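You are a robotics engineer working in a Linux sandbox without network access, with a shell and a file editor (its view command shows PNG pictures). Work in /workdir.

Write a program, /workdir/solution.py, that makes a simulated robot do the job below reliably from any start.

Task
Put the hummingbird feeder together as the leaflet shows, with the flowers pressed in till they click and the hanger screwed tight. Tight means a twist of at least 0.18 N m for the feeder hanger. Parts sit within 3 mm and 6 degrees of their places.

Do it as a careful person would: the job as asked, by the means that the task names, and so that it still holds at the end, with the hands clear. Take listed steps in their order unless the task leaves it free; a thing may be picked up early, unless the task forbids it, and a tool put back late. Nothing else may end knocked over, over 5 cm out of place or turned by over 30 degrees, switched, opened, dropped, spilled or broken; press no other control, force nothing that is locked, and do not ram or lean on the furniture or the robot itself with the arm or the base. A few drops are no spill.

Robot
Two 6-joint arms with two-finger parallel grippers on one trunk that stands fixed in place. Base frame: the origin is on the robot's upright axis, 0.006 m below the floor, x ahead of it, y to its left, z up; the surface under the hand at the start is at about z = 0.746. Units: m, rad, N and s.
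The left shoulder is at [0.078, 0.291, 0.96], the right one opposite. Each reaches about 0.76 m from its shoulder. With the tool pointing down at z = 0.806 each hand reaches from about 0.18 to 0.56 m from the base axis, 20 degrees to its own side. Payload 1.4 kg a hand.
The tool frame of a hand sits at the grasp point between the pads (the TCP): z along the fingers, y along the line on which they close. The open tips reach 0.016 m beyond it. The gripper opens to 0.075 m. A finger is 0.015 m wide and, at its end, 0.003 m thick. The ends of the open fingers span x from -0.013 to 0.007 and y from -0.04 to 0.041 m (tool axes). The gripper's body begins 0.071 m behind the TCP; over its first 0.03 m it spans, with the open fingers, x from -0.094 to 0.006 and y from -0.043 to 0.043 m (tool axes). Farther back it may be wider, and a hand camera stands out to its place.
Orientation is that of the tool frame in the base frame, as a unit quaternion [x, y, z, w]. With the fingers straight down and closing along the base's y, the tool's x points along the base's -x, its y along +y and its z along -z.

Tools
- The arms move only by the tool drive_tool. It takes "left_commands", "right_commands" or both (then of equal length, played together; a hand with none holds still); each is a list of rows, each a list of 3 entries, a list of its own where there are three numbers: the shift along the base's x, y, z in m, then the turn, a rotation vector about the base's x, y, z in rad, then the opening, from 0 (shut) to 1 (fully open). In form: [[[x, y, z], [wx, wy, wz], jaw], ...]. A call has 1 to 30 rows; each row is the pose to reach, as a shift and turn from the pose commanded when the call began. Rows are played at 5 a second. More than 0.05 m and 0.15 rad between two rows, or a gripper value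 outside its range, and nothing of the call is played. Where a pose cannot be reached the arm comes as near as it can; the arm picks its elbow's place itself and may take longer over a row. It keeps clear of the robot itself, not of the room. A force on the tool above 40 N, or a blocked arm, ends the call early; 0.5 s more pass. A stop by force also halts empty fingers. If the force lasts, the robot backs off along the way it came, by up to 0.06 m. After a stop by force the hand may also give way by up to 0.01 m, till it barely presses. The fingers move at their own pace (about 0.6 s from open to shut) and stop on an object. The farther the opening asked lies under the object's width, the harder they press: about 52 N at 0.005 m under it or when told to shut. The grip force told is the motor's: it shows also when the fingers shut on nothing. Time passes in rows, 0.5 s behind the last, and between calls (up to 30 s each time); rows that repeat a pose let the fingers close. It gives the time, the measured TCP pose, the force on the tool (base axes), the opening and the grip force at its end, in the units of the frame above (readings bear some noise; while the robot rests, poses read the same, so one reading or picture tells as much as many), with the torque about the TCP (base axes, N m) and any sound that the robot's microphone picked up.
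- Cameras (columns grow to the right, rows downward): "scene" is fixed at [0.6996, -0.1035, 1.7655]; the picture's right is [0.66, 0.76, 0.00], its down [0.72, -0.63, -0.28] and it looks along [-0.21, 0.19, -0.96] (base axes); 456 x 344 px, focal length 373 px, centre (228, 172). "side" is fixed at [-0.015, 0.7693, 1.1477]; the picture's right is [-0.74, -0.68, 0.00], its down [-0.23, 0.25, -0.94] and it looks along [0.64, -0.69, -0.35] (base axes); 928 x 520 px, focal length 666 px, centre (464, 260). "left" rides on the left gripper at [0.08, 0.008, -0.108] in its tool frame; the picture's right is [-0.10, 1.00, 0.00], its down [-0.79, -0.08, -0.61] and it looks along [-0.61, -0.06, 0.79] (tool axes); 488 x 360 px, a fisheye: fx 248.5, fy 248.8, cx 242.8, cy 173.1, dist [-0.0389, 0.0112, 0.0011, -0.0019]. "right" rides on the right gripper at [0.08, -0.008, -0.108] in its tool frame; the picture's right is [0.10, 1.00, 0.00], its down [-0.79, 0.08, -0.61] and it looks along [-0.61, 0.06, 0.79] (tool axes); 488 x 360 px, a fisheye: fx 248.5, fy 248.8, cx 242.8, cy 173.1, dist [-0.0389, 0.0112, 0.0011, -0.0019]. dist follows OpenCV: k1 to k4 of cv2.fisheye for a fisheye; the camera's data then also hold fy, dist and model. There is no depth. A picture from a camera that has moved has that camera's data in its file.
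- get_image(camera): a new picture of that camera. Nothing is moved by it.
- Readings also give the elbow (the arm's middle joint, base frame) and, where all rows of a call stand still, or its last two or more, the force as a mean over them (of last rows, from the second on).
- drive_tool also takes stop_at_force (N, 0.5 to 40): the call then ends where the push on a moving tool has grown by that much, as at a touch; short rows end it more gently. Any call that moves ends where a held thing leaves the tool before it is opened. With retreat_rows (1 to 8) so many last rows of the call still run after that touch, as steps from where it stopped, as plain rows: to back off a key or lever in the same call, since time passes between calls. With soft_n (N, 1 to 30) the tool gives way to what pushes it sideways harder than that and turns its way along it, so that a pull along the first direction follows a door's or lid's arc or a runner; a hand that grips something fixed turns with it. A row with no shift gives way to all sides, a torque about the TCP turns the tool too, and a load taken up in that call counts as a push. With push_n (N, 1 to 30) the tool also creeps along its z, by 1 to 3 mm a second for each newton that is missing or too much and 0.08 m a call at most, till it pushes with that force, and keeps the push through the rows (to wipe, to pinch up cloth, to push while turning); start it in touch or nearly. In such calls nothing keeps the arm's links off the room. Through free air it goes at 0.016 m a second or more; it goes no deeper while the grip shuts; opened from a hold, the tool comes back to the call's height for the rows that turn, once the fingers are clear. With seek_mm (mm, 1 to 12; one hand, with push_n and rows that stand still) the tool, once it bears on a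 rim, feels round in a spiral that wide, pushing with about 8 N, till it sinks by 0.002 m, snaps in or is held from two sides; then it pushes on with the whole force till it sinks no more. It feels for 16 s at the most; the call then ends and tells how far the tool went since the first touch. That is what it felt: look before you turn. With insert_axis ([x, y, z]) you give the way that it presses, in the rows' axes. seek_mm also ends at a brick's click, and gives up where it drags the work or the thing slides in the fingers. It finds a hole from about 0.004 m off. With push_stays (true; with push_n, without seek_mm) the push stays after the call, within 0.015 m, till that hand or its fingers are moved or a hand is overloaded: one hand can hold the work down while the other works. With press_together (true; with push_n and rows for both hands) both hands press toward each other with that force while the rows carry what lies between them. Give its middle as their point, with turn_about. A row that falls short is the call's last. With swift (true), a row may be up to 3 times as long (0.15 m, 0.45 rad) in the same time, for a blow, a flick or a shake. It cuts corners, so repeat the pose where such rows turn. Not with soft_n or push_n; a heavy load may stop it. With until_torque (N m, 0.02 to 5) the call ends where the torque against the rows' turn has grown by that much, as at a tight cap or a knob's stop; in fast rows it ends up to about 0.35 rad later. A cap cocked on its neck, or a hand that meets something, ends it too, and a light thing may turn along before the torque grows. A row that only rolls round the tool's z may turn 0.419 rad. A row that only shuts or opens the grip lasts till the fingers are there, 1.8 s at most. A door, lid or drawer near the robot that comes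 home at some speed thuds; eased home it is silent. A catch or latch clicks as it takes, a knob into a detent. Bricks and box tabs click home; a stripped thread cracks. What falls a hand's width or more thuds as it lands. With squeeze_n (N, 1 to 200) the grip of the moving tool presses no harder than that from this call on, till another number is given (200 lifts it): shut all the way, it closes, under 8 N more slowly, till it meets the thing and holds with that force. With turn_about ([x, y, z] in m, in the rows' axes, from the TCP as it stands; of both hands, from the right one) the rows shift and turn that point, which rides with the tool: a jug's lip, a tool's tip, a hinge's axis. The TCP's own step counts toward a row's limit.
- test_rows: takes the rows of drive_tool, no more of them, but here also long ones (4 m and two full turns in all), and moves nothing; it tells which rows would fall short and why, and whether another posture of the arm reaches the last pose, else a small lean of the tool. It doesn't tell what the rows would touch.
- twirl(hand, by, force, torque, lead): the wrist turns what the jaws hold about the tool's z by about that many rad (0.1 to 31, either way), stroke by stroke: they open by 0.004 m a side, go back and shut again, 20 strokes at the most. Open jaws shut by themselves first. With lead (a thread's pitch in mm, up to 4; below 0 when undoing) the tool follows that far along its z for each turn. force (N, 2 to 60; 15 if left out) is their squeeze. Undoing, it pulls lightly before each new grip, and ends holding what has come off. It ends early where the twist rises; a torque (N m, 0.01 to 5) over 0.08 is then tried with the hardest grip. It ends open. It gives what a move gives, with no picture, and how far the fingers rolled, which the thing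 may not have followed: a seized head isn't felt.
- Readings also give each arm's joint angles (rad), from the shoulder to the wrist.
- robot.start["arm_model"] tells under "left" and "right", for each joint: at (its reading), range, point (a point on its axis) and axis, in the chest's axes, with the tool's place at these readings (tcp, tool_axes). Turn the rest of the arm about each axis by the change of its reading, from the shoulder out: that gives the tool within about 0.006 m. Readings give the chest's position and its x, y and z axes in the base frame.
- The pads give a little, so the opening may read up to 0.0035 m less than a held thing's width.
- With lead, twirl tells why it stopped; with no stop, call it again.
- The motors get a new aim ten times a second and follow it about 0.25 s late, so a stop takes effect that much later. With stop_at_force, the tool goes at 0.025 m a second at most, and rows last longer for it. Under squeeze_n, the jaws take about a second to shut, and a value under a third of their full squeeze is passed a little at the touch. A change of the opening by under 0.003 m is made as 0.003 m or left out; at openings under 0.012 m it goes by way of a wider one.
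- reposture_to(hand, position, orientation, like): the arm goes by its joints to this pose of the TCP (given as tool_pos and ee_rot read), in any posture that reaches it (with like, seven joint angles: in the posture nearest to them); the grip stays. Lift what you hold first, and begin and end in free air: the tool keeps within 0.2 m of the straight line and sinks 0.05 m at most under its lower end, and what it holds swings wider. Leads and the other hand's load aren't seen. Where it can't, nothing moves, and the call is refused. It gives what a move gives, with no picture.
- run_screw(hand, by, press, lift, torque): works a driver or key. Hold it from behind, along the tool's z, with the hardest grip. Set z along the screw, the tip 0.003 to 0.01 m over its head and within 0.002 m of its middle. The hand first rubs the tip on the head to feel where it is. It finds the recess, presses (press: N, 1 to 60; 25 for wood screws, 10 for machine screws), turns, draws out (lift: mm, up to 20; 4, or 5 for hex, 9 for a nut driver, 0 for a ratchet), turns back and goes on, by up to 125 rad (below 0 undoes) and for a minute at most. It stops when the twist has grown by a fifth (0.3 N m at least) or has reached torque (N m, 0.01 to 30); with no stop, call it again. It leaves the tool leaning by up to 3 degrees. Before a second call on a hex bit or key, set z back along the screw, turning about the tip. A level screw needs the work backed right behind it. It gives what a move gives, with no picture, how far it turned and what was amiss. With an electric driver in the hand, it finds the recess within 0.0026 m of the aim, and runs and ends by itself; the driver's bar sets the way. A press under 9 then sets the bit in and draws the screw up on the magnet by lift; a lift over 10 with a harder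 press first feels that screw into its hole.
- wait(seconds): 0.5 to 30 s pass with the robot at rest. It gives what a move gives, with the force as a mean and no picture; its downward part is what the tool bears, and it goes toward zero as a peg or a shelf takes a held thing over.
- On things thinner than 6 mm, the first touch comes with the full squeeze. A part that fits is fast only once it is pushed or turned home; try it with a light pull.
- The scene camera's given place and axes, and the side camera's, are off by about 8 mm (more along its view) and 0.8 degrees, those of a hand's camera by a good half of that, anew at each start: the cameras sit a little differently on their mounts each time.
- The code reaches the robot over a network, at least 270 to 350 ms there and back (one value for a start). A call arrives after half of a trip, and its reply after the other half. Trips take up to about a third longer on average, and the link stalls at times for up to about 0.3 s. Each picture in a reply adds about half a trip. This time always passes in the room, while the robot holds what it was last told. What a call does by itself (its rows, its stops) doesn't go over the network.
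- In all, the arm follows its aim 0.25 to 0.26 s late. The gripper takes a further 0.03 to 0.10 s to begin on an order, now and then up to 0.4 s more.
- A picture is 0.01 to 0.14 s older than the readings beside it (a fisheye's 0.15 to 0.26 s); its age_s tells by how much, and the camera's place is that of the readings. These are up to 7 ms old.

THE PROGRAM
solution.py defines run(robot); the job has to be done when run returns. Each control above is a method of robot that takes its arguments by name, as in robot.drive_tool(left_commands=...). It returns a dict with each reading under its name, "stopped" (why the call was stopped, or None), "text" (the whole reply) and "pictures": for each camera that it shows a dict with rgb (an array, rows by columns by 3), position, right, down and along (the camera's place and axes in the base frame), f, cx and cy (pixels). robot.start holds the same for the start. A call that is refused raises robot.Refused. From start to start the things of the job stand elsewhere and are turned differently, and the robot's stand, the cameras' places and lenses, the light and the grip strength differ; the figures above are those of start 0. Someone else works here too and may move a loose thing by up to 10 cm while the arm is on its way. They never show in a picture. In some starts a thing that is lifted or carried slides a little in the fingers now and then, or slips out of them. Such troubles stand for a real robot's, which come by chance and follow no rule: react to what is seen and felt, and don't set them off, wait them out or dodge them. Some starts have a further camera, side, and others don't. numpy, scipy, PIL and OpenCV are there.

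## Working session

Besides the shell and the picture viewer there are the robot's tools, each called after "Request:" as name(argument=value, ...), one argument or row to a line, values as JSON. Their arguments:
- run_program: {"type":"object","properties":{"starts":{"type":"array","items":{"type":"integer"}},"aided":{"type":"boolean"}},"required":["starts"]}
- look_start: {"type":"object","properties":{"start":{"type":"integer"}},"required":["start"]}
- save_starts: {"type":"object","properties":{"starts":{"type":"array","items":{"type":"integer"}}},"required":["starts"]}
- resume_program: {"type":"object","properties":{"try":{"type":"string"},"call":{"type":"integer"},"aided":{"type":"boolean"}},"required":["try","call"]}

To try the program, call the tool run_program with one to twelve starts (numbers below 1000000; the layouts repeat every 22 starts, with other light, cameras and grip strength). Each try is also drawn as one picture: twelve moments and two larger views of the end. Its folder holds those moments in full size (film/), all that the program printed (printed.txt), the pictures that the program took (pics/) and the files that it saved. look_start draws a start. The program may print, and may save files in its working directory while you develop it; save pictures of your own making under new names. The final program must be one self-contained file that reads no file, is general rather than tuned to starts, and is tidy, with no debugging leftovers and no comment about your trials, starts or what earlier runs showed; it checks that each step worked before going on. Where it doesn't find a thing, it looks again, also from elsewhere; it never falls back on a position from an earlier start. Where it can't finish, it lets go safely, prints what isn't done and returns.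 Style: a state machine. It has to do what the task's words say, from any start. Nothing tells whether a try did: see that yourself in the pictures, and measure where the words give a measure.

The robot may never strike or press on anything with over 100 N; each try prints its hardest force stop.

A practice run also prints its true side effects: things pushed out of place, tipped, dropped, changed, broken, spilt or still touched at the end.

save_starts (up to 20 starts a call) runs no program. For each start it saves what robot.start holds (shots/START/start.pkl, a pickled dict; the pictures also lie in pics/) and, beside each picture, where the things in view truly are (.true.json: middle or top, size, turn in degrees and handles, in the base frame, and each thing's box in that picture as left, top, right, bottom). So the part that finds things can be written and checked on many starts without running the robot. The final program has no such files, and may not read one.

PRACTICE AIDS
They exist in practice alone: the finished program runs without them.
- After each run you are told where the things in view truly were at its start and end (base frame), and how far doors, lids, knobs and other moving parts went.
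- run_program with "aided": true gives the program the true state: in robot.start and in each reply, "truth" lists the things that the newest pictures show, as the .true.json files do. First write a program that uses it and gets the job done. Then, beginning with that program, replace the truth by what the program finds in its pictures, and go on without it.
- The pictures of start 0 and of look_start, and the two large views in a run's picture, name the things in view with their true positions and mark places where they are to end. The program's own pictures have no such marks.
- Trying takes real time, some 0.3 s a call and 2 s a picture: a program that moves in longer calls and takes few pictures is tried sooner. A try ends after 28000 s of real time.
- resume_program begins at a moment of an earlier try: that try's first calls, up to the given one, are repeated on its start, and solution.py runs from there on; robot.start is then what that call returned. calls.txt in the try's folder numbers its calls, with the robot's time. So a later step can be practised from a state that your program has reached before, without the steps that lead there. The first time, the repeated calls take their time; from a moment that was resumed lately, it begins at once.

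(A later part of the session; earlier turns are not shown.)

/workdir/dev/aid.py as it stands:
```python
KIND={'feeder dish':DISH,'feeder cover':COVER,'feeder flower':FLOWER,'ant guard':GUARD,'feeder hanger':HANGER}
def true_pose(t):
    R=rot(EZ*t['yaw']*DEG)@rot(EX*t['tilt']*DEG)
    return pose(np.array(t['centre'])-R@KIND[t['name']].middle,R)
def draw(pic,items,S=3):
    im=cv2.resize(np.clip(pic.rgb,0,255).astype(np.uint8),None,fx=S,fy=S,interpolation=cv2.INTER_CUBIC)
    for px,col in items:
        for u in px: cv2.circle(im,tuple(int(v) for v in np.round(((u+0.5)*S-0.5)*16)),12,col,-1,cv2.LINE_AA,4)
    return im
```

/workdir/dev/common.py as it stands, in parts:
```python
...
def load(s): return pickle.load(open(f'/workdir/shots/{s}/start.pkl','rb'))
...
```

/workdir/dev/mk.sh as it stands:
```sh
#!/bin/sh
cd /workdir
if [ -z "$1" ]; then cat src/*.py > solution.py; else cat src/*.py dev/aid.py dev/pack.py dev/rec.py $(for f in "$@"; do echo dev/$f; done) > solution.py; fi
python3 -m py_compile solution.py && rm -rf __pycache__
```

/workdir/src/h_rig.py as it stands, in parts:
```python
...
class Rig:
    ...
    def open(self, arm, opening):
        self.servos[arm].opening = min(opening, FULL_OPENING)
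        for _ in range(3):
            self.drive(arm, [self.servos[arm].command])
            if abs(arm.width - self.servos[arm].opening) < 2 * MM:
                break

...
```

```bash
cd /workdir && dev/mk.sh trace.py && cat dev/o.sh dev/res.py && ls runs 2>/dev/null | tail -3; ls
```

```text
#!/bin/sh
# o.sh RUN from to : compact log
awk -v a=${2:-0} -v b=${3:-99999} '$1>=a && $1<=b' /workdir/runs/$1/o.txt | sed -E 's/ (l|r):[0-9.\/]+//g; s/ +/ /g; s/ cpu [0-9]+//; s/0\.([0-9]+)\//.\1\//g; s/\| [acdfhlr]+ /| /; s/\[ /[/g; s/\. / /g; s/\.\]/]/g' | cut -c1-190
def restored(robot,run,n):
    """a live Job with the world of that run's picture n"""
    D='/workdir/runs/'+run; S=pickle.load(open(D+'/snaps.pkl','rb')); L=pickle.load(open(D+'/log.pkl','rb')); s=S[n]
    robot.start=L[0][2]; robot.log[0]=L[0]; J=Job(robot); W=J.world; k=len(s['used'])
    for h,a in W.arms.items():
        cmd=a.reading.copy()
        for name,kw,p in L[1:n]:
            if name=='drive_tool':
                robot.last=p; a.read(p)
                if h+'_commands' in kw:
                    row=kw[h+'_commands'][-1]; cmd=a.reading.copy() if p['stopped'] else moved(cmd,np.r_[row[0],row[1]]); J.servos[a].opening=row[2]*FULL_OPENING
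        J.servos[a].restart(); J.servos[a].command=cmd
    C=np.zeros((k,k)); C[np.triu_indices(k)]=s['cov']; C=C+np.triu(C,1).T; W.covariance=np.zeros((s['n'],)*2); W.covariance[np.ix_(s['used'],s['used'])]=C
    W.table=s['table']
    for k,v in s['stands'].items(): W.stands[k][0][:]=v
    for h,a in s['arms'].items():
        for k,v in a.items(): setattr(W.arms[h],k,v.copy() if v.ndim else float(v))
    W.parts=[Part(None,None,None) for _ in s['parts']]
    for p,d in zip(W.parts,s['parts']):
        vars(p).update(d); p.shape={q.name:q for q in COUNTS}[d['shape']]; h=d['holder']; p.holder=None if h is None else W.arms[h] if isinstance(h,str) else W.parts[h]
        p.index=next(q for q in W.slots if q[0]==p.index[0])
        if isinstance(p.holder,Arm): J.part=p; J.arm=p.holder
    return J
def drive_job(J,state,stop=lambda J,state:False):
    for _ in range(MAX_STEPS):
        if state is State.DONE or stop(J,state): return
        try: state=getattr(J,state.value)()
        except Setback as e:
            print(state.value,e); J.setbacks+=1; state=State.RECOVER if J.setbacks<8 else State.GIVE_UP
054_start8028
054_start8029
054_start8032
dev
pics
runs
shots
solution.py
src
start0
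```

Request:
run_program(
  starts=[8040,8041,8042,8043,8044,8045],
  aided=true,
)

```text
start 8040: the program ran to its end; ended at 871 s after 453 calls; force stops 0; side effects: none; picture: runs/055_start8040/film.png
truly, at the start (base frame, m): feeder dish middle [0.469, 0.11, 0.784], turned -103.0 degrees; feeder cover middle [0.448, 0.407, 0.759], turned 152.0 degrees; ant guard middle [0.536, -0.15, 0.751], turned 119.0 degrees; feeder flower middle [0.673, 0.042, 0.755], turned -82.0 degrees; feeder flower middle [0.615, 0.039, 0.755], turned -162.0 degrees; feeder flower middle [0.417, -0.146, 0.755], turned 122.0 degrees; feeder flower middle [0.348, -0.036, 0.755], turned 103.0 degrees; feeder flower middle [0.263, -0.026, 0.755], turned -24.0 degrees; feeder hanger middle [0.677, 0.18, 0.752], turned -138.0 degrees
truly, at the end (base frame, m): feeder dish middle [0.331, 0.141, 0.784], turned -159.0 degrees; feeder cover middle [0.331, 0.141, 0.782], turned 52.0 degrees; ant guard middle [0.331, 0.141, 0.805], turned 111.0 degrees; feeder flower middle [0.373, 0.126, 0.778], turned 150.0 degrees; feeder flower middle [0.359, 0.177, 0.778], turned 139.0 degrees; feeder flower middle [0.288, 0.129, 0.778], turned 106.0 degrees; feeder flower middle [0.306, 0.178, 0.778], turned 43.0 degrees; feeder flower middle [0.329, 0.096, 0.778], turned -56.0 degrees; feeder hanger middle [0.331, 0.141, 0.85], turned -129.0 degrees
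approach: no way to take up the flower
click: the left hand has fallen short
The feeder is put together.

start 8041: the program ran to its end; ended at 3470 s after 1514 calls; force stops 0; side effects: none; picture: runs/055_start8041/film.png
truly, at the start (base frame, m): feeder dish middle [0.486, 0.085, 0.785], turned -35.0 degrees; feeder cover middle [0.387, 0.342, 0.76], turned 4.0 degrees; ant guard middle [0.596, -0.156, 0.752], turned -139.0 degrees; feeder flower middle [0.379, -0.096, 0.756], turned 47.0 degrees; feeder flower middle [0.607, -0.233, 0.756], turned -19.0 degrees; feeder flower middle [0.38, -0.403, 0.756], turned -6.0 degrees; feeder flower middle [0.282, -0.193, 0.756], turned -132.0 degrees; feeder flower middle [0.536, -0.289, 0.756], turned 36.0 degrees; feeder hanger middle [0.5, -0.12, 0.753], turned -167.0 degrees
truly, at the end (base frame, m): feeder dish middle [0.334, 0.04, 0.785], turned -51.0 degrees; feeder cover middle [0.334, 0.04, 0.783], turned -51.0 degrees; ant guard middle [0.334, 0.04, 0.806], turned -111.0 degrees; feeder flower middle [0.376, 0.056, 0.779], turned 60.0 degrees; feeder flower middle [0.363, 0.005, 0.779], turned -17.0 degrees; feeder flower middle [0.332, 0.085, 0.779], turned 66.0 degrees; feeder flower middle [0.31, 0.002, 0.779], turned -151.0 degrees; feeder flower middle [0.291, 0.051, 0.779], turned 60.0 degrees; feeder hanger middle [0.405, 0.223, 0.757], turned 112.0 degrees
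set_down: stopped in row 24 (left hand): the held thing left the tool; the commanded pose is now the measured one
approach: the hanger is not where it was
approach: the hanger is not where it was
approach: the hanger is not where it was
approach: the hanger is not where it was
approach: the hanger is not where it was
approach: the hanger is not where it was
approach: the hanger is not where it was
approach: the hanger is not where it was
approach: the hanger is not where it was
approach: the hanger is not where it was
approach: the hanger is not where it was
approach: the hanger is not where it was
approach: the hanger is not where it was
approach: the hanger is not where it was
approach: the hanger is not where it was
approach: the hanger is not where it was
approach: the hanger is not where it was
approach: the hanger is not where it was
approach: the hanger is not where it was
approach: the hanger is not where it was
approach: the hanger is not where it was
approach: the hanger is not where it was
approach: the hanger is not where it was
approach: the hanger is not where it was
Not done: hanger

start 8042: the program ran to its end; ended at 1029 s after 541 calls; force stops 0; side effects: none; picture: runs/055_start8042/film.png
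truly, at the start (base frame, m): feeder dish middle [0.395, 0.573, 0.788], turned 40.0 degrees; feeder cover middle [0.081, 0.61, 0.763], turned -91.0 degrees; ant guard middle [0.296, 0.436, 0.756], turned -34.0 degrees; feeder flower middle [0.204, 0.376, 0.759], turned -111.0 degrees; feeder flower middle [0.661, 0.363, 0.759], turned 135.0 degrees; feeder flower middle [0.415, 0.41, 0.759], turned 156.0 degrees; feeder flower middle [0.519, 0.076, 0.759], turned -50.0 degrees; feeder flower middle [0.25, 0.262, 0.759], turned -71.0 degrees; feeder hanger middle [0.495, 0.384, 0.757], turned 31.0 degrees
truly, at the end (base frame, m): feeder dish middle [0.314, 0.593, 0.788], turned 10.0 degrees; feeder cover middle [0.313, 0.593, 0.786], turned -152.0 degrees; ant guard middle [0.314, 0.593, 0.81], turned -64.0 degrees; feeder flower middle [0.358, 0.587, 0.782], turned -140.0 degrees; feeder flower middle [0.281, 0.624, 0.782], turned 135.0 degrees; feeder flower middle [0.321, 0.548, 0.782], turned 134.0 degrees; feeder flower middle [0.333, 0.633, 0.782], turned 12.0 degrees; feeder flower middle [0.274, 0.571, 0.782], turned 5.0 degrees; feeder hanger middle [0.314, 0.593, 0.854], turned -176.0 degrees
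grasp: the cover is not between the fingers
insert: stopped in row 3 (left hand): the held thing left the tool; the commanded pose is now the measured one
insert: stopped in row 9 (left hand): the held thing left the tool; the commanded pose is now the measured one
insert: stopped in row 5 (left hand): the held thing left the tool; the commanded pose is now the measured one
grasp: the fingers missed the flower
grasp: the fingers missed the flower
The feeder is put together.

start 8043: the program ran to its end; ended at 831 s after 418 calls; force stops 0; side effects: none; picture: runs/055_start8043/film.png
truly, at the start (base frame, m): feeder dish middle [0.574, 0.073, 0.788], turned 76.0 degrees; feeder cover middle [0.542, 0.38, 0.763], turned 9.0 degrees; ant guard middle [0.647, -0.104, 0.756], turned 154.0 degrees; feeder flower middle [0.382, -0.315, 0.759], turned -26.0 degrees; feeder flower middle [0.541, -0.231, 0.759], turned -59.0 degrees; feeder flower middle [0.29, -0.068, 0.759], turned -152.0 degrees; feeder flower middle [0.403, 0.021, 0.759], turned 157.0 degrees; feeder flower middle [0.293, 0.052, 0.759], turned 147.0 degrees; feeder hanger middle [0.296, -0.307, 0.757], turned 18.0 degrees
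truly, at the end (base frame, m): feeder dish middle [0.333, 0.167, 0.788], turned 59.0 degrees; feeder cover middle [0.333, 0.167, 0.786], turned -47.0 degrees; ant guard middle [0.334, 0.167, 0.81], turned -178.0 degrees; feeder flower middle [0.311, 0.127, 0.782], turned 17.0 degrees; feeder flower middle [0.328, 0.211, 0.782], turned -76.0 degrees; feeder flower middle [0.363, 0.134, 0.782], turned -124.0 degrees; feeder flower middle [0.289, 0.176, 0.782], turned 155.0 degrees; feeder flower middle [0.374, 0.186, 0.782], turned -171.0 degrees; feeder hanger middle [0.333, 0.167, 0.854], turned -101.0 degrees
The feeder is put together.

start 8044: the program ran to its end; ended at 878 s after 458 calls; force stops 0; side effects: none; picture: runs/055_start8044/film.png
truly, at the start (base frame, m): feeder dish middle [0.421, 0.16, 0.781], turned -107.0 degrees; feeder cover middle [0.558, 0.37, 0.756], turned -74.0 degrees; ant guard middle [0.59, 0.0, 0.749], turned 169.0 degrees; feeder flower middle [0.329, -0.178, 0.752], turned 128.0 degrees; feeder flower middle [0.516, -0.157, 0.752], turned -64.0 degrees; feeder flower middle [0.421, -0.151, 0.752], turned 31.0 degrees; feeder flower middle [0.348, -0.118, 0.752], turned -50.0 degrees; feeder flower middle [0.547, -0.213, 0.752], turned 85.0 degrees; feeder hanger middle [0.345, -0.03, 0.75], turned -67.0 degrees
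truly, at the end (base frame, m): feeder dish middle [0.412, 0.155, 0.781], turned -113.0 degrees; feeder cover middle [0.411, 0.155, 0.779], turned -92.0 degrees; ant guard middle [0.412, 0.155, 0.803], turned 173.0 degrees; feeder flower middle [0.368, 0.142, 0.775], turned 152.0 degrees; feeder flower middle [0.386, 0.192, 0.775], turned -40.0 degrees; feeder flower middle [0.41, 0.11, 0.775], turned 69.0 degrees; feeder flower middle [0.453, 0.14, 0.775], turned -27.0 degrees; feeder flower middle [0.438, 0.191, 0.775], turned 103.0 degrees; feeder hanger middle [0.412, 0.155, 0.847], turned -57.0 degrees
set_down: stopped in row 7 (right hand): the held thing left the tool; the commanded pose is now the measured one
press: the flower has not clicked
check: the flower is not seen in its place
Not done: no click was heard from 1 of the flowers

start 8045: the program ran to its end; ended at 897 s after 444 calls; force stops 0; side effects: none; picture: runs/055_start8045/film.png
truly, at the start (base frame, m): feeder dish middle [0.419, 0.133, 0.774], turned 15.0 degrees; feeder cover middle [0.55, 0.345, 0.749], turned 14.0 degrees; ant guard middle [0.688, -0.037, 0.742], turned 162.0 degrees; feeder flower middle [0.382, -0.221, 0.745], turned -13.0 degrees; feeder flower middle [0.618, 0.095, 0.745], turned 92.0 degrees; feeder flower middle [0.575, 0.04, 0.745], turned -37.0 degrees; feeder flower middle [0.361, -0.077, 0.745], turned -150.0 degrees; feeder flower middle [0.545, -0.22, 0.745], turned -132.0 degrees; feeder hanger middle [0.342, -0.274, 0.743], turned -119.0 degrees
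truly, at the end (base frame, m): feeder dish middle [0.41, 0.13, 0.774], turned -12.0 degrees; feeder cover middle [0.411, 0.13, 0.772], turned -50.0 degrees; ant guard middle [0.41, 0.13, 0.796], turned 177.0 degrees; feeder flower middle [0.367, 0.141, 0.768], turned 1.0 degrees; feeder flower middle [0.387, 0.092, 0.768], turned 17.0 degrees; feeder flower middle [0.408, 0.175, 0.768], turned -54.0 degrees; feeder flower middle [0.439, 0.095, 0.768], turned -166.0 degrees; feeder flower middle [0.452, 0.146, 0.77], turned 165.0 degrees; feeder hanger middle [0.41, 0.13, 0.84], turned -40.0 degrees
The feeder is put together.
```

```bash
cd /workdir/dev && for s in 8045 8044 8040; do echo "#### $s"; ./o.sh 055_start$s | grep -E -A7 "== CLICK" | grep -vE "^--|== VERIFY|== CHOOSE|scout scene|== APPROACH" | cut -c1-130; done
```

```text
#### 8045
84 == CLICK flower t 174
85 push 0 dev [0.1 0.0 1.9] F [0 0 2] M 0.0
86 push 7 dev [0.5 -1.0 0.1] F [-0 -1 6] M -0.05
87 push 11 dev [-0.8 -0.6 -0.4] F [-0 -0 12] M 0.0
88 push 15 dev [-1.6 -0.6 -1.5] F [-2 -2 16] M 0.0
89 push 20 dev [-1.4 -1.4 -2.4] F [-0 -0 21] M 0.0
90 push 0 dev [0.5 -0.1 1.9] F [-1 -1 3] M 0.04
90 == RELEASE flower t 183
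125 == CLICK flower t 250
126 push 0 dev [-0.5 0.4 1.1] F [-2 1 2] M 0.01
127 push 7 dev [-1.9 -0.9 0.0] F [0 -0 8] M 0.01
128 push 11 dev [-1.7 0.3 -1.9] F [-1 1 10] M -0.02 snap
129 push 0 dev [-0.0 0.7 0.6] F [-0 -0 2] M 0.01
129 == RELEASE flower t 256
132 look d93 c94 r68 f90 F87 a94 f68 h71 | [458 118 765] t0 e[-1 -0 -3] T0
156 == CLICK flower t 302
157 push 0 dev [0.6 0.3 2.0] F [-1 0 2] M 0.01
158 push 7 dev [-0.7 -0.2 1.0] F [-0 -1 7] M -0.03
159 push 11 dev [-1.5 -0.6 -0.1] F [-0 -0 11] M 0.01
160 push 15 dev [-2.1 0.2 -0.7] F [-1 0 17] M -0.01
161 push 20 dev [-4.8 -0.2 -2.2] F [0 2 20] M -0.01
162 push 0 dev [1.3 -0.3 2.0] F [-0 0 2] M 0.02
162 == RELEASE flower t 312
196 == CLICK flower t 369
197 push 0 dev [0.1 0.1 1.5] F [-1 0 1] M -0.04
198 push 7 dev [-1.5 0.7 -0.5] F [0 0 4] M 0.02 snap
199 push 0 dev [0.1 0.3 0.6] F [0 -0 4] M 0.01
199 == RELEASE flower t 374
202 look d76 l73 c93 r70 f94 f93 F88 f90 a88 h62 | [413 86 766] t0 e[-1 0 -2] T0
250 == CLICK flower t 481
251 push 0 dev [0.7 -0.2 2.2] F [0 -1 2] M 0.0
252 push 7 dev [-0.3 -0.0 0.1] F [-1 -0 8] M 0.02
253 push 11 dev [-0.1 1.5 -0.2] F [-0 1 11] M 0.03
254 push 15 dev [-0.1 2.4 -1.2] F [0 0 15] M -0.01
255 push 20 dev [-1.8 1.2 -2.2] F [-2 0 19] M 0.09 snap
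256 push 0 dev [1.2 -0.3 1.8] F [-2 1 1] M 0.02 pop
256 == RELEASE flower t 491
#### 8044
83 == CLICK flower t 161
84 push 0 dev [1.6 -0.4 2.9] F [1 1 1] M -0.01
85 push 7 dev [-0.3 -0.9 -0.9] F [-1 -2 7] M 0.02 snap
86 push 0 dev [2.0 -0.9 1.5] F [1 1 1] M -0.03
86 == RELEASE flower t 166
89 look l70 d73 c86 F88 | [379 139 775] t1 e[-1 -3 -0] T0
116 == CLICK flower t 223
117 push 0 dev [-0.2 0.5 2.0] F [-1 0 -0] M 0.02
118 push 7 dev [-0.9 0.6 0.4] F [1 -0 8] M -0.04
119 push 11 dev [-1.9 1.0 -1.0] F [0 -2 12] M 0.01 snap
120 push 0 dev [-0.5 0.4 1.3] F [-0 1 1] M -0.02
120 == RELEASE flower t 229
123 look l73 d87 c92 r76 f88 F88 h82 f70 | [462 147 774] t0 e[0 -3 -1] T0
146 == CLICK flower t 273
147 push 0 dev [-0.9 0.9 1.9] F [-2 -2 1] M 0.02
148 push 7 dev [-0.3 -1.0 -0.4] F [0 0 9] M 0.01 snap
149 push 0 dev [0.2 -0.2 0.6] F [-0 -0 0] M 0.03
149 == RELEASE flower t 278
152 look l65 d77 c85 a88 F89 f88 f84 | [422 110 774] t0 e[-0 -2 -1] T0
174 == CLICK flower t 319
175 push 0 dev [1.2 1.0 1.9] F [0 -1 1] M 0.02
176 push 7 dev [0.5 -0.3 -1.5] F [-1 -2 7] M 0.02 snap
177 push 0 dev [2.7 0.2 1.1] F [1 3 1] M -0.03
177 == RELEASE flower t 323
180 look l73 d65 c83 f91 f88 F81 a98 f91 | [388 189 774] t1 e[-1 -3 -1] T0
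437 == CLICK flower t 842
438 push 0 dev [0.7 -1.9 5.0] F [-0 0 2] M -0.01
439 push 7 dev [-0.2 -0.5 2.8] F [2 1 8] M 0.0
440 push 11 dev [-2.8 -1.3 -0.2] F [2 2 12] M -0.04
441 push 15 dev [-2.9 -1.1 -1.3] F [3 1 16] M -0.04
442 push 20 dev [-3.7 -0.5 -2.7] F [1 1 18] M -0.01
443 push 0 dev [-3.5 -2.5 1.1] F [1 1 1] M -0.03 snap
443 == RELEASE flower t 851
#### 8040
92 == CLICK flower t 187
93 push 0 dev [-0.1 -0.3 1.9] F [0 0 3] M 0.02
94 push 7 dev [-1.5 -0.4 0.7] F [-0 1 8] M -0.02
95 push 11 dev [-2.5 -0.2 -1.2] F [-1 0 11] M 0.07 snap
96 push 0 dev [-0.3 0.2 1.2] F [-1 2 4] M -0.02
96 == RELEASE flower t 194
99 look d85 l78 c89 r82 F86 f84 h79 | [368 107 776] t1 e[6 1 -2] T0
125 == CLICK flower t 247
126 push 0 dev [-0.7 0.2 2.6] F [-1 -1 2] M 0.02
127 push 7 dev [-0.6 -0.4 1.5] F [-0 -0 8] M -0.01
128 push 11 dev [-0.5 -0.7 0.4] F [-2 -1 11] M 0.0 snap
129 push 0 dev [-0.0 -0.3 1.9] F [-1 -1 2] M 0.02
129 == RELEASE flower t 254
132 look l82 d79 r80 c88 f90 F90 f69 h81 | [319 85 777] t1 e[6 1 -1] T0
153 == CLICK flower t 292
154 push 0 dev [-0.1 -0.1 2.1] F [-1 0 2] M -0.04
155 push 7 dev [-0.0 -1.1 0.1] F [-1 1 8] M 0.0 snap
156 push 0 dev [-1.6 0.6 1.5] F [0 1 2] M -0.04
156 == RELEASE flower t 297
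159 look d71 l84 c79 r83 F88 f84 f79 | [284 126 776] t1 e[5 1 -2] T0
196 == CLICK flower t 367
197 push 0 dev [0.3 -0.5 2.7] F [-0 0 2] M -0.01
198 push 7 dev [-0.7 -0.3 1.1] F [-0 -0 6] M -0.01
199 push 11 dev [-1.6 -1.0 0.1] F [-2 -0 13] M -0.01
200 !! SETBACK click the left hand has fallen short
200 == RECOVER flower t 373
201 push 0 dev [8.7 -2.1 5.8] F [-1 1 -0] M 0.0
235 == CLICK flower t 432
236 push 0 dev [0.9 0.2 1.7] F [-1 0 2] M 0.0
237 push 7 dev [-0.4 -0.1 0.4] F [-1 1 9] M -0.01
238 push 11 dev [-1.4 -0.4 -1.0] F [-1 0 12] M 0.02 snap
239 push 0 dev [0.8 0.0 0.9] F [0 1 0] M 0.01
239 == RELEASE flower t 438
242 look l75 d75 c77 F82 f85 f90 | [322 171 776] t0 e[6 1 -2] T0
273 == CLICK flower t 495
274 push 0 dev [0.5 -0.7 1.6] F [0 -1 2] M 0.0
275 push 7 dev [-0.4 0.4 -1.2] F [-1 0 8] M 0.03 snap
276 push 0 dev [0.3 -0.6 0.6] F [0 -0 1] M -0.02
276 == RELEASE flower t 500
279 look d72 c82 r84 F83 f82 f79 f77 a85 | [375 152 776] t1 e[7 2 -2] T0
```

```bash
cd /workdir/dev && python3 - <<'E'
import pickle
for s in (8040,8041,8042,8043,8044,8045):
    L=pickle.load(open(f'/workdir/runs/055_start{s}/log.pkl','rb'))
    print(s,[(i,str(p.get('heard'))[:40]) for i,(n,k,p) in enumerate(L) if p.get('heard')])
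E
```

```text
8040 [(95, 'snap'), (128, 'snap'), (155, 'snap'), (238, 'snap'), (275, 'snap')]
8041 [(101, 'snap'), (129, 'snap'), (156, 'snap'), (187, 'snap'), (227, 'snap')]
8042 [(69, 'thud'), (143, 'snap'), (176, 'snap'), (227, 'snap'), (272, 'snap'), (375, 'snap')]
8043 [(106, 'snap'), (136, 'snap'), (165, 'snap'), (194, 'snap'), (244, 'snap')]
8044 [(85, 'snap'), (119, 'snap'), (148, 'snap'), (176, 'snap'), (443, 'snap')]
8045 [(96, 'snap'), (128, 'snap'), (168, 'snap'), (198, 'snap'), (255, 'snap'), (256, 'pop')]
```

```bash
cd /workdir/dev && ./o.sh 055_start8044 180 300 | cut -c1-170
```

```text
180 look l73 d65 c83 f91 f88 F81 a98 f91 | [388 189 774] t1 e[-1 -3 -1] T0
180 == CHOOSE flower t 327
181 scout scene l80 r86 d94 c99 a93 | miss [388 189 774] t1 e[-1 -3 -1] T0
181 == APPROACH flower t 327
183 scout right r93 l80 a93 F86 | miss [546 -217 751] t0 e[-1 -4 -1] T0
183 pick flower r [546 -217 761] y15 p20 t0 r0 g20 c0.1
183 == GRASP flower t 336
185 look r88 l76 F85 a92 | [546 -217 751] t0 e[-1 -4 -1] T0
190 look r89 l81 F86 a91 | [546 -217 751] t0 e[-1 -4 -1] T0
192 shut [22.3] 58.1
194 look r89 l73 F74 a93 | [545 -216 780] t3 e[-1 -4 -2] T3
194 == CARRY flower t 353
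194 goal r [360 -140 760] y30 p20 t-0 r0 g20 c0.1 SET_DOWN
194 == SET_DOWN flower t 353
195 !! SETBACK set_down stopped in row 7 (right hand): the held thing left the tool; the comma
195 == RECOVER flower t 359
196 push 0 dev [0.3 -0.6 -0.4] F [-0 -0 0] M -0.01
199 adopt? flower 0.75 [382 -200 747] 73
199 scout right r74 d85 c68 a94 h81 f65 f78 | miss -
199 == SEARCH flower t 364
199 known a[590 -4 747] t0 e[0 -4 -2] T0; h[344 -32 748] t102 e[-1 -2 -2] T102; f[383 -199 747] t73 e[0 -2 -3] T72
199 == CHOOSE flower t 364
200 scout scene l80 r85 d96 c90 a94 | miss -
200 == APPROACH flower t 364
202 scout right r83 d86 F60 h75 f62 | miss [382 -199 748] t73 e[-1 -2 -2] T72
202 pick flower r [393 -199 750] y-0 p-20 t-73 r0 g20 c0.5
202 == GRASP flower t 372
204 look r86 d83 F75 a96 h77 | [382 -199 748] t73 e[-1 -2 -2] T72
206 look r85 F77 a94 h77 | [382 -199 748] t73 e[-1 -2 -2] T72
208 shut [22.3] 57.9
210 look r84 d85 F81 a98 h77 | [381 -200 778] t73 e[-1 -3 -2] T72
210 == CARRY flower t 387
210 goal r [270 50 760] y90 p55 t-0 r0 g20 c1.4 SET_DOWN
210 == SET_DOWN flower t 387
212 scout right d78 c73 h95 F80 f60 f51 | miss [272 49 781] t0 e[-0 -1 -1] T1
213 push 0 dev [1.8 -1.1 -0.8] F [-1 0 0] M -0.03
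214 push 0 dev [-0.6 -0.2 -1.2] F [0 0 1] M 0.02
215 push 0 dev [0.3 -0.5 0.5] F [-1 -0 2] M 0.0
218 scout right d73 c73 h93 F90 f65 f65 f65 f70 | miss [270 51 751] t0 e[-0 0 -1] T0
218 == CHOOSE flower t 407
219 scout scene l79 r85 d81 c96 a93 | miss [270 51 751] t0 e[-0 0 -1] T0
219 == VERIFY flower t 407
220 look d72 c75 h95 f90 f65 f65 F72 f65 | [462 143 775] t0 e[-0 -5 0] T0
220 == PRESS flower t 407
223 push 7 dev [-3.7 -1.1 -2.5] F [-2 -3 8] M 0.06
224 push 11 dev [-2.5 -3.7 -3.8] F [-2 -3 11] M 0.02
225 push 15 dev [-3.9 -4.1 -4.8] F [-1 -2 16] M -0.01
226 push 20 dev [-5.3 -5.6 -7.3] F [-1 -0 21] M 0.0
227 push 25 dev [-5.6 -7.9 -10.2] F [-2 -0 24] M 0.0
228 push 29 dev [-7.4 -9.5 -16.5] F [0 0 26] M 0.0
229 push 0 dev [4.9 3.5 7.1] F [-2 -0 -1] M -0.02
232 look l67 d62 c84 f89 f89 F90 f86 f1! | [461 142 774] t1 e[-0 -4 -1] T0
232 !! SETBACK press the flower has not clicked
232 == RECOVER flower t 430
233 push 0 dev [-0.5 -0.4 -1.4] F [1 0 0] M -0.01
237 scout left d89 c96 r81 f0! f92 a94 f90 f75 F84 h81 | miss [420 109 774] t0 e[-0 -3 -1] T0
237 == SEARCH flower t 445
237 known a[590 -4 747] t0 e[0 -4 -2] T0; h[344 -33 748] t102 e[-1 -3 -2] T102; f[269 51 751] t0 e[-1 0 -1] T0; f[420 109 774] t0 e[-0 -3 -1] T0
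237 == CHOOSE flower t 445
238 scout scene l79 r86 d95 a95 | miss [420 109 774] t0 e[-0 -3 -1] T0
238 == VERIFY flower t 445
239 look l82 r83 a85 | [420 109 774] t0 e[-0 -3 -1] T0
241 scout left l70 d87 c97 r84 a94 f82 f85 F84 f1! f92 f80 h68 | miss [419 110 774] t0 e[-1 -2 -1] T0
241 == PRESS flower t 449
245 push 7 dev [-2.1 0.4 -0.5] F [0 0 8] M -0.01
246 push 11 dev [-2.3 1.5 -1.3] F [0 -0 12] M -0.03
247 push 15 dev [-2.3 2.0 -2.3] F [1 -1 16] M 0.03
248 push 20 dev [-3.1 2.5 -3.2] F [0 -0 20] M 0.0
249 push 25 dev [-5.7 3.7 -5.5] F [1 -1 23] M 0.05
250 push 29 dev [-7.4 3.6 -7.1] F [1 -2 27] M -0.01
251 push 0 dev [-3.6 1.8 -6.5] F [-1 -0 -1] M 0.02
254 look l68 d87 c96 f92 f88 f0! a89 F87 f90 f88 h85 | [419 110 774] t0 e[-1 -2 -1] T0
254 == CHOOSE flower t 470
255 scout scene l79 r87 d95 c97 a95 | miss [419 110 774] t0 e[-1 -2 -1] T0
255 == APPROACH ant guard t 470
257 scout left l67 r87 A84 | miss [590 -4 747] t0 e[0 -4 -2] T0
257 pick ant guard l [590 -4 751] y-30 p35 t0 r0 g20 c0.3
257 == GRASP ant guard t 474
259 look l70 r89 A80 | [590 -4 747] t0 e[0 -4 -2] T0
262 look l71 r92 A87 | [590 -4 747] t0 e[0 -4 -2] T0
264 shut [46.1] 57.4
266 look l72 r91 A79 | [588 -4 773] t1 e[1 -4 -2] T1
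266 == CARRY ant guard t 489
266 goal l [417 155 808] y-15 p35 t0 r0 g20 c1.0 INSERT
266 == INSERT ant guard t 489
268 scout left l83 d77 c86 r76 A78 f87 f86 f8! f86 f80 h77 | miss [417 153 853] t1 e[-1 -2 -1] T1
270 look l87 d78 c75 r80 A76 f91 f90 f5! f89 h77 | [418 154 832] t0 e[-0 -2 -1] T1
273 look l87 d77 c79 r80 A77 f93 f91 f2! f88 h78 | [416 155 831] t0 e[-1 -2 -1] T1
275 push 0 dev [-0.1 0.7 0.4] F [0 0 0] M 0.03
276 push 0 dev [0.6 -0.1 3.3] F [-0 -0 2] M 0.02
277 push 2 dev [-3.0 0.4 -1.1] F [2 -1 -0] M -0.02
278 push 2 dev [-7.2 4.2 -6.6] F [1 -1 -1] M 0.02
279 push 0 dev [-1.1 1.3 2.0] F [-1 1 2] M -0.01
279 == RELEASE ant guard t 512
281 == VERIFY ant guard t 517
282 look l84 d80 c91 r80 A77 f84 f86 f9! f89 h77 | [417 155 802] t0 e[-0 -2 -1] T0
282 == CHOOSE ant guard t 517
283 scout scene l79 r86 d96 | miss [416 155 802] t0 e[-1 -2 -1] T0
283 == APPROACH hanger t 517
285 scout left l82 r94 d75 c73 H89 f90 a82 f69 f76 f71 f75 | miss [344 -32 749] t102 e[-1 -2 -1] T102
285 pick hanger l [367 -23 754] y22 p50 t102 r0 g20 c1.3
285 == GRASP hanger t 525
287 look l74 r94 d66 c78 H85 f83 a91 f68 f59 f62 | [344 -32 749] t102 e[-1 -2 -1] T102
289 look l76 r87 d64 c70 H85 f82 a71 f66 f41! f54 | [344 -32 749] t102 e[-1 -2 -1] T102
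291 shut [27.0] 57.8
293 look l84 r94 d72 c68 H66 f86 a94 f70 f66 f64 | [343 -30 776] t102 e[-1 -3 -1] T102
293 == CARRY hanger t 540
293 goal l [310 340 757] y0 p-35 t15 r0 g20 c1.1 SET_DOWN
293 == SET_DOWN hanger t 540
295 scout left d73 c80 H80 a86 f88 f0! f85 f88 f80 | miss [306 339 809] t14 e[0 -2 -0] T14
296 push 0 dev [1.9 -0.7 -1.2] F [1 -1 -1] M -0.01
297 push 0 dev [2.3 -0.7 -0.8] F [-0 -0 -1] M 0.01
298 push 0 dev [3.9 -0.2 0.6] F [-0 0 1] M 0.0
```

```bash
cd /workdir && cat src/f_scout.py
```

```text
# ---------------------------------------------------------------------------
# Finding things that are not where they are expected
# ---------------------------------------------------------------------------
Patch = namedtuple("Patch", "place radius level")      # level: height of the surface that it lies on
LEANS = {DISH: (7, 14), COVER: (10, 22, 36, 50), GUARD: range(15, 180, 21), HANGER: range(10, 150, 16),
         FLOWER: range(20, 170, 24)}


class Scout:
    """Compares a picture with the world: drops what has gone and adds what is new."""

    def __init__(self, world, picture):
        self.world, self.picture = world, picture
        self.fits = world.see(picture)

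    def support(self, part):
        fit = self.fits.get(part)
        return fit.support if fit and fit.good else 0.0

    def hides(self, part):
        """Whether too little of the part's place shows to tell if it is there."""
        return not self.support(part) and (part not in self.fits or self.fits[part].share < 0.6)

    def silhouette(self, part, colour):
        """The pixels that the part has in this colour."""
        picture, shape, at = self.picture, part.shape, self.world.pose(part)
        image = np.zeros(picture.size[::-1], np.uint8)
        for _, corners in (piece for piece in shape.lit + shape.shaded if piece[0] == colour):
            px = picture.pixels(apply(at, corners))
            if picture.shows(px).any():
                cv2.fillConvexPoly(image, cv2.convexHull(np.rint(px).astype(np.int32)), 1)
        for _, corners, radius in (wire for wire in shape.wires if wire[0] == colour):
            points = apply(at, along(corners, radius)[0])
            px = np.rint(picture.pixels(points)).astype(int)
            widths = 2 * radius / norm(points - picture.pose[:3, 3], axis=1) * picture.focal[0]
            for i in np.flatnonzero(picture.shows(px)):
                cv2.line(image, px[i - 1].tolist(), px[i].tolist(), 1, int(min(widths[i], 50)) + 1)
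        return image

    def gone(self, part):
        """Whether the part's place is in plain view, free of glare and without even a tinge of its colour."""
        shape, picture = part.shape, self.picture
        placed = part.holder is None or (picture.name in HANDS and self.support(part.holder))
        if shape in FIXTURES or self.support(part) or not placed:
            return False
        trace = Trace(picture, shape, self.world.pose(part), self.world.screen(picture, [part]))
        inside, score = self.silhouette(part, shape.colour), picture.score[shape.colour]
        if trace.share < 0.9 or not inside.any():
            return False
        tinge = score > np.median(score[grown(inside, 8) > 0]) + 7
        signs = picture.mask[shape.colour] | tinge | (picture.bleach > 20)
        return signs[grown(inside, 2) > 0].sum() < 0.15 * inside.sum()

    def level_under(self, px):
        """The height of the cover's or the rack's top, if it lies behind this pixel, or else the table's."""
        for part in self.world.all(COVER) + self.world.all(RACK):
            at, top = self.world.pose(part), part.shape.hulls[0]
            height = top.corners[:, 2].max()
            point = apply(inv(at), self.picture.on_level(px, at[2, 3] + height + 10 * MM))
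            if not isinstance(part.holder, Arm) and top.distance(np.r_[point[:2], height - MM]) < 0:
                return at[2, 3] + height
        return self.world.table

    def patches(self, shape, doubted=()):
        """Patches of about the shape's colour and size that no known part explains, largest first."""
        world, picture = self.world, self.picture
        known = sum((self.silhouette(part, shape.colour) for part in world.parts if part not in doubted),
                    np.zeros(picture.size[::-1], np.uint8))
        mask = picture.mask[shape.colour] & (grown(known, 3 if picture.name in HANDS else 2) == 0)
        labels = cv2.connectedComponents(grown(mask.astype(np.uint8), 2 if shape is DISH else 1))[1][mask]
        all_px, hidden, found = np.argwhere(mask)[:, ::-1], world.screen(picture, doubted), []
        for label in np.flatnonzero(np.bincount(labels) >= 8):
            px = all_px[labels == label]
            level = self.level_under(px.mean(0)) if shape.extent < 0.05 else world.table
            points = picture.on_level(px, level + shape.anchor[2])
            area = ((points - picture.pose[:3, 3])**2).sum() / picture.focal[0]**2
            centre, radius = cv2.minEnclosingCircle(points[:, :2].astype(np.float32))
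            place = np.r_[centre, points[0, 2]]
            near = (world.on_bench(place, 0) if world.all(RACK) and shape is not RACK
                    else world.reach(place) < {LEAFLET: 1.2, RACK: 0.7}.get(shape, 0.85))
            bleached = shape is FLOWER and sample(picture.glare, picture.pixels(place + circle(10, 0))).mean() > 0.25
            if (near and (0.04 if bleached else 0.2) < area / shape.area < 8 and radius < 2 * shape.extent + 0.04
                    and hidden(points[::len(px) // 8]).mean() < 0.6):
                found.append((area, Patch(place, radius, level)))
        # The dish's thin ring may show only in scraps, so the ground round its last place counts as a patch.
        found += [(0, Patch(world.middle(part), 2 * shape.extent, world.table)) for part in doubted
                  if part.shape is shape is DISH and not (self.support(part) or self.hides(part))]
        return [patch for _, patch in sorted(found, key=lambda entry: -entry[0])]

    def guesses(self, shape, patch):
        """Poses in which the shape may lie on the patch, for each of its resting tilts."""
        for tilt in shape.rests:
            if shape is LEAFLET:
                headings = np.arctan2(patch.place[1], patch.place[0]) + np.arange(-160, -19, 7) * DEG
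                yield [shape.resting(patch.place - rot(EZ * heading) @ shape.anchor, patch.level, 0, heading)
                       for heading in headings]
            elif np.sin(tilt) > 0.1:
                headings = np.arange(0, 360, 15 if shape is HANGER else 30) * DEG
                lying = [shape.resting(patch.place, patch.level, tilt, heading) for heading in headings]
                yield [spun for at in lying for spun in spins(shape, at, 2 if shape is FLOWER else 1)]
            else:
                yield spins(shape, shape.resting(patch.place, patch.level, tilt), 24 if shape is RACK else 4)

    def leanings(self, shape, patch, doubted):
        """Poses in which the shape would lean on other things, on the line of sight to the patch."""
        relief, sight = Relief(self.world, 0, *doubted), self.picture.pose[:3, 3] - patch.place
        places = patch.place + np.arange(-0.03, 0.07, 0.002)[:, None] * sight / sight[2]
        if relief.room(places[places[:, 2] < patch.place[2] + 0.03, :2]).min() > shape.extent:
            return
        middle = EZ * PERCH_Z * MM if shape is DISH else shape.middle        # of what has its colour
        for tilt in np.multiply(LEANS[shape], DEG):
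            count = int({DISH: 35, HANGER: 22}.get(shape, 14) * np.sin(tilt)) + 4
            for heading in np.arange(count) * 2 * np.pi / count:
                axes = rot(EZ * heading) @ rot(EX * tilt)
                poses = np.array([pose(place - axes @ middle, axes) for place in places])
                yield from spins(shape, poses[(relief.clearance(poses, shape.points[::3]) > -2 * MM).argmax()], 2)

    def identify(self, shape, patch, doubted):
        """The best fit of the shape to the patch."""
        world, picture = self.world, self.picture
        rows = world.relative(picture, None, patch.place)[1]
        rows[2, world.table_index] += 1
        doubt = 5 + 0.4 * min(abs(patch.radius - shape.extent), patch.radius) / MM
        spread = rows @ world.covariance @ rows.T + spread_of([doubt, doubt, 1], [0.5, 0.5, 3 + 0.2 / shape.extent])
        hidden = world.screen(picture, doubted)

        def best(poses, count, extra=0.0):
            spin = [0, 0, 10 * (shape is FLOWER)]
            return Fit.best([Fit(picture, shape, at, spread + extra + spread_of([0] * 3, spin, at[:3, :3]), hidden)
                             for at in poses], count)

        fit = max((best(poses, 3) for poses in self.guesses(shape, patch)), key=lambda fit: fit.merit)
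        if shape in world.fallen and picture.name in HANDS and fit.merit < 0.8:
            poses = list(self.leanings(shape, patch, doubted))
            if poses:
                wide = spread_of([3, 3, 5], [7, 7, 7])
                leaning = best(spins(shape, best(poses + [fit.pose], 8, wide).pose, 8), 4, wide)
                sunk = apply(leaning.pose, shape.points)[:, 2].min() < world.table - 9 * MM
                fit = leaning if leaning.support > 0.62 and leaning.merit > fit.merit + 0.06 and not sunk else fit
        return self.right_way_up(fit) if shape is GUARD else fit

    def right_way_up(self, fit):
        """The ant guard's fit with its hollow face towards the camera, unless that face is not seen."""
        turned_over = turned(fit.pose, fit.pose[:3, 0] * np.pi, apply(fit.pose, GUARD.middle))
        sight = self.picture.pose[:3, 3] - fit.pose[:3, 3]
        flat, hollow = (Fit(self.picture, GUARD, at, fit.spread, fit.hidden).finish()
                        for at in sorted((fit.pose, turned_over), key=lambda at: at[:3, 2] @ sight))
        return hollow if hollow.support > 0.7 * flat.support else flat

    def adopt(self, fit, doubted):
        """Takes a fit into the world, unless a known part explains that place as well."""
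        world, shape = self.world, fit.shape
        middle = apply(fit.pose, shape.middle)
        rivals = [part for part in doubted if (part.shape is shape and COUNTS[shape] == 1)
                  or (part.holder is None and norm(world.middle(part) - middle) < 18 * MM)]
        if any((self.support(rival) and self.fits[rival].merit > fit.merit - 0.07)
               or (shape in FIXTURES and rival.proof > fit.proof) for rival in rivals):
            return
        part = next((rival for rival in rivals if rival.shape is shape), None) or world.add(shape)
        for rival in set(rivals) - {part}:
            world.remove(rival)
        turn = np.arctan2(*(fit.pose[:3, 1::-1].T @ world.pose(part)[:3, 0])) if shape is DISH else 0
        world.forget_spins(part)
        world.put_down(part, fit.pose @ pose(axes=rot(EZ * (turn - wrap(turn, np.pi / 2)))), 20)
        self.fits[part] = world.match(self.picture, part)
        if self.fits[part].good:
            world.accept(part, self.fits[part])
            self.fits.update(world.see_in_turn(self.picture, world.riders(part)))

    def discover(self, shapes):
        """Looks for these shapes of one colour and size, till no patch yields another."""
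        world = self.world
        tried = []
        for _ in range(12):
            doubted = [part for part in world.parts if part.shape in shapes and part.holder is None
                       and (part in self.fits or shapes != [HANGER, FLOWER]) and self.support(part) < 0.68]
            doubted += [rider for part in doubted for rider in world.riders(part)]
            wanted = [shape for shape in shapes
                      if (FLOWER in world.unfinished() if shape is FLOWER else set(world.all(shape)) <= set(doubted))]
            patches = [patch for patch in (self.patches(wanted[-1], doubted) if wanted else [])
                       if self.resolves(wanted[-1], patch) and all(norm(patch.place - at) > 4 * MM for at in tried)]
            if not patches:
                return
            tried.append(patches[0].place)
            fit = max((self.identify(shape, patches[0], doubted) for shape in wanted), key=lambda fit: fit.support)
            tucked = fit.shape.extent < 0.05 and under_platform(apply(fit.pose, fit.shape.points)).any()
            if fit.good and (fit.trace.share > 0.55 or tucked) and fit.support > (0.65 if fit.shape is RACK else 0.56):
                self.adopt(fit, doubted)

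    def resolves(self, shape, patch):
        """Whether the shape would be large enough in the picture to be told by its outline."""
        return shape.radius / norm(patch.place - self.picture.pose[:3, 3]) * self.picture.focal[0] > (
            9 if self.picture.name in HANDS else 15)

    def try_seats(self, shape):
        """Looks for this kind of part in its places on the feeder; one that sits there is not loose as well."""
        world = self.world
        for seat in world.seats(shape):
            px = self.picture.pixels(apply(world.pose(seat[0]), seat[1] + shape.anchor))
            flowery = shape is FLOWER and self.picture.shows(px) and sample(self.picture.mask[YELLOW], px) > 0.5
            if (flowery or shape in world.missing()) and self.picture.name in HANDS:
                part = world.add(shape)
                world.put_in(part, seat, 2)
                fit = self.fits[part] = world.match(self.picture, part)
                if fit.good and fit.support > 0.6 and fit.share > 0.5 and world.size(self.picture, part) > 9:
                    world.accept(part, fit)
                else:
                    world.remove(part)
        seated = [part for part in world.all(shape) if self.support(part.holder)]
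        for part in world.all(shape):
            if part.holder is None and any(norm(world.middle(part) - world.middle(twin)) < 16 * MM for twin in seated):
                world.remove(part)

    def update(self):
        world = self.world
        for part in [part for part in world.parts if part.shape is not DISH and self.gone(part)]:
            world.remove(part)
        for guard in (part for part in world.all(GUARD) if part.holder is None and self.support(part)):
            at = self.right_way_up(self.fits[guard]).pose
            if at[:3, 2] @ world.pose(guard)[:3, 2] < 0 and BRIGHT in self.fits[guard].trace.colours:
                world.put_down(guard, at, 2)
        for shape in SEATS:
            self.try_seats(shape)
        for shapes in ([LEAFLET], [RACK], [COVER], [DISH], [GUARD], [HANGER, FLOWER]):
            if not any(part.shape in FIXTURES and part.proof > 0.68 for part in world.all(shapes[0])):
                self.discover(shapes)
        return self

    def clues(self):
        """Places where the picture shows the colour of something missing."""
        colours = {shape.colour for shape in self.world.missing()}
        return [patch.place for shape in (COVER, GUARD, FLOWER) if shape.colour in colours
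                for patch in self.patches(shape)]
```

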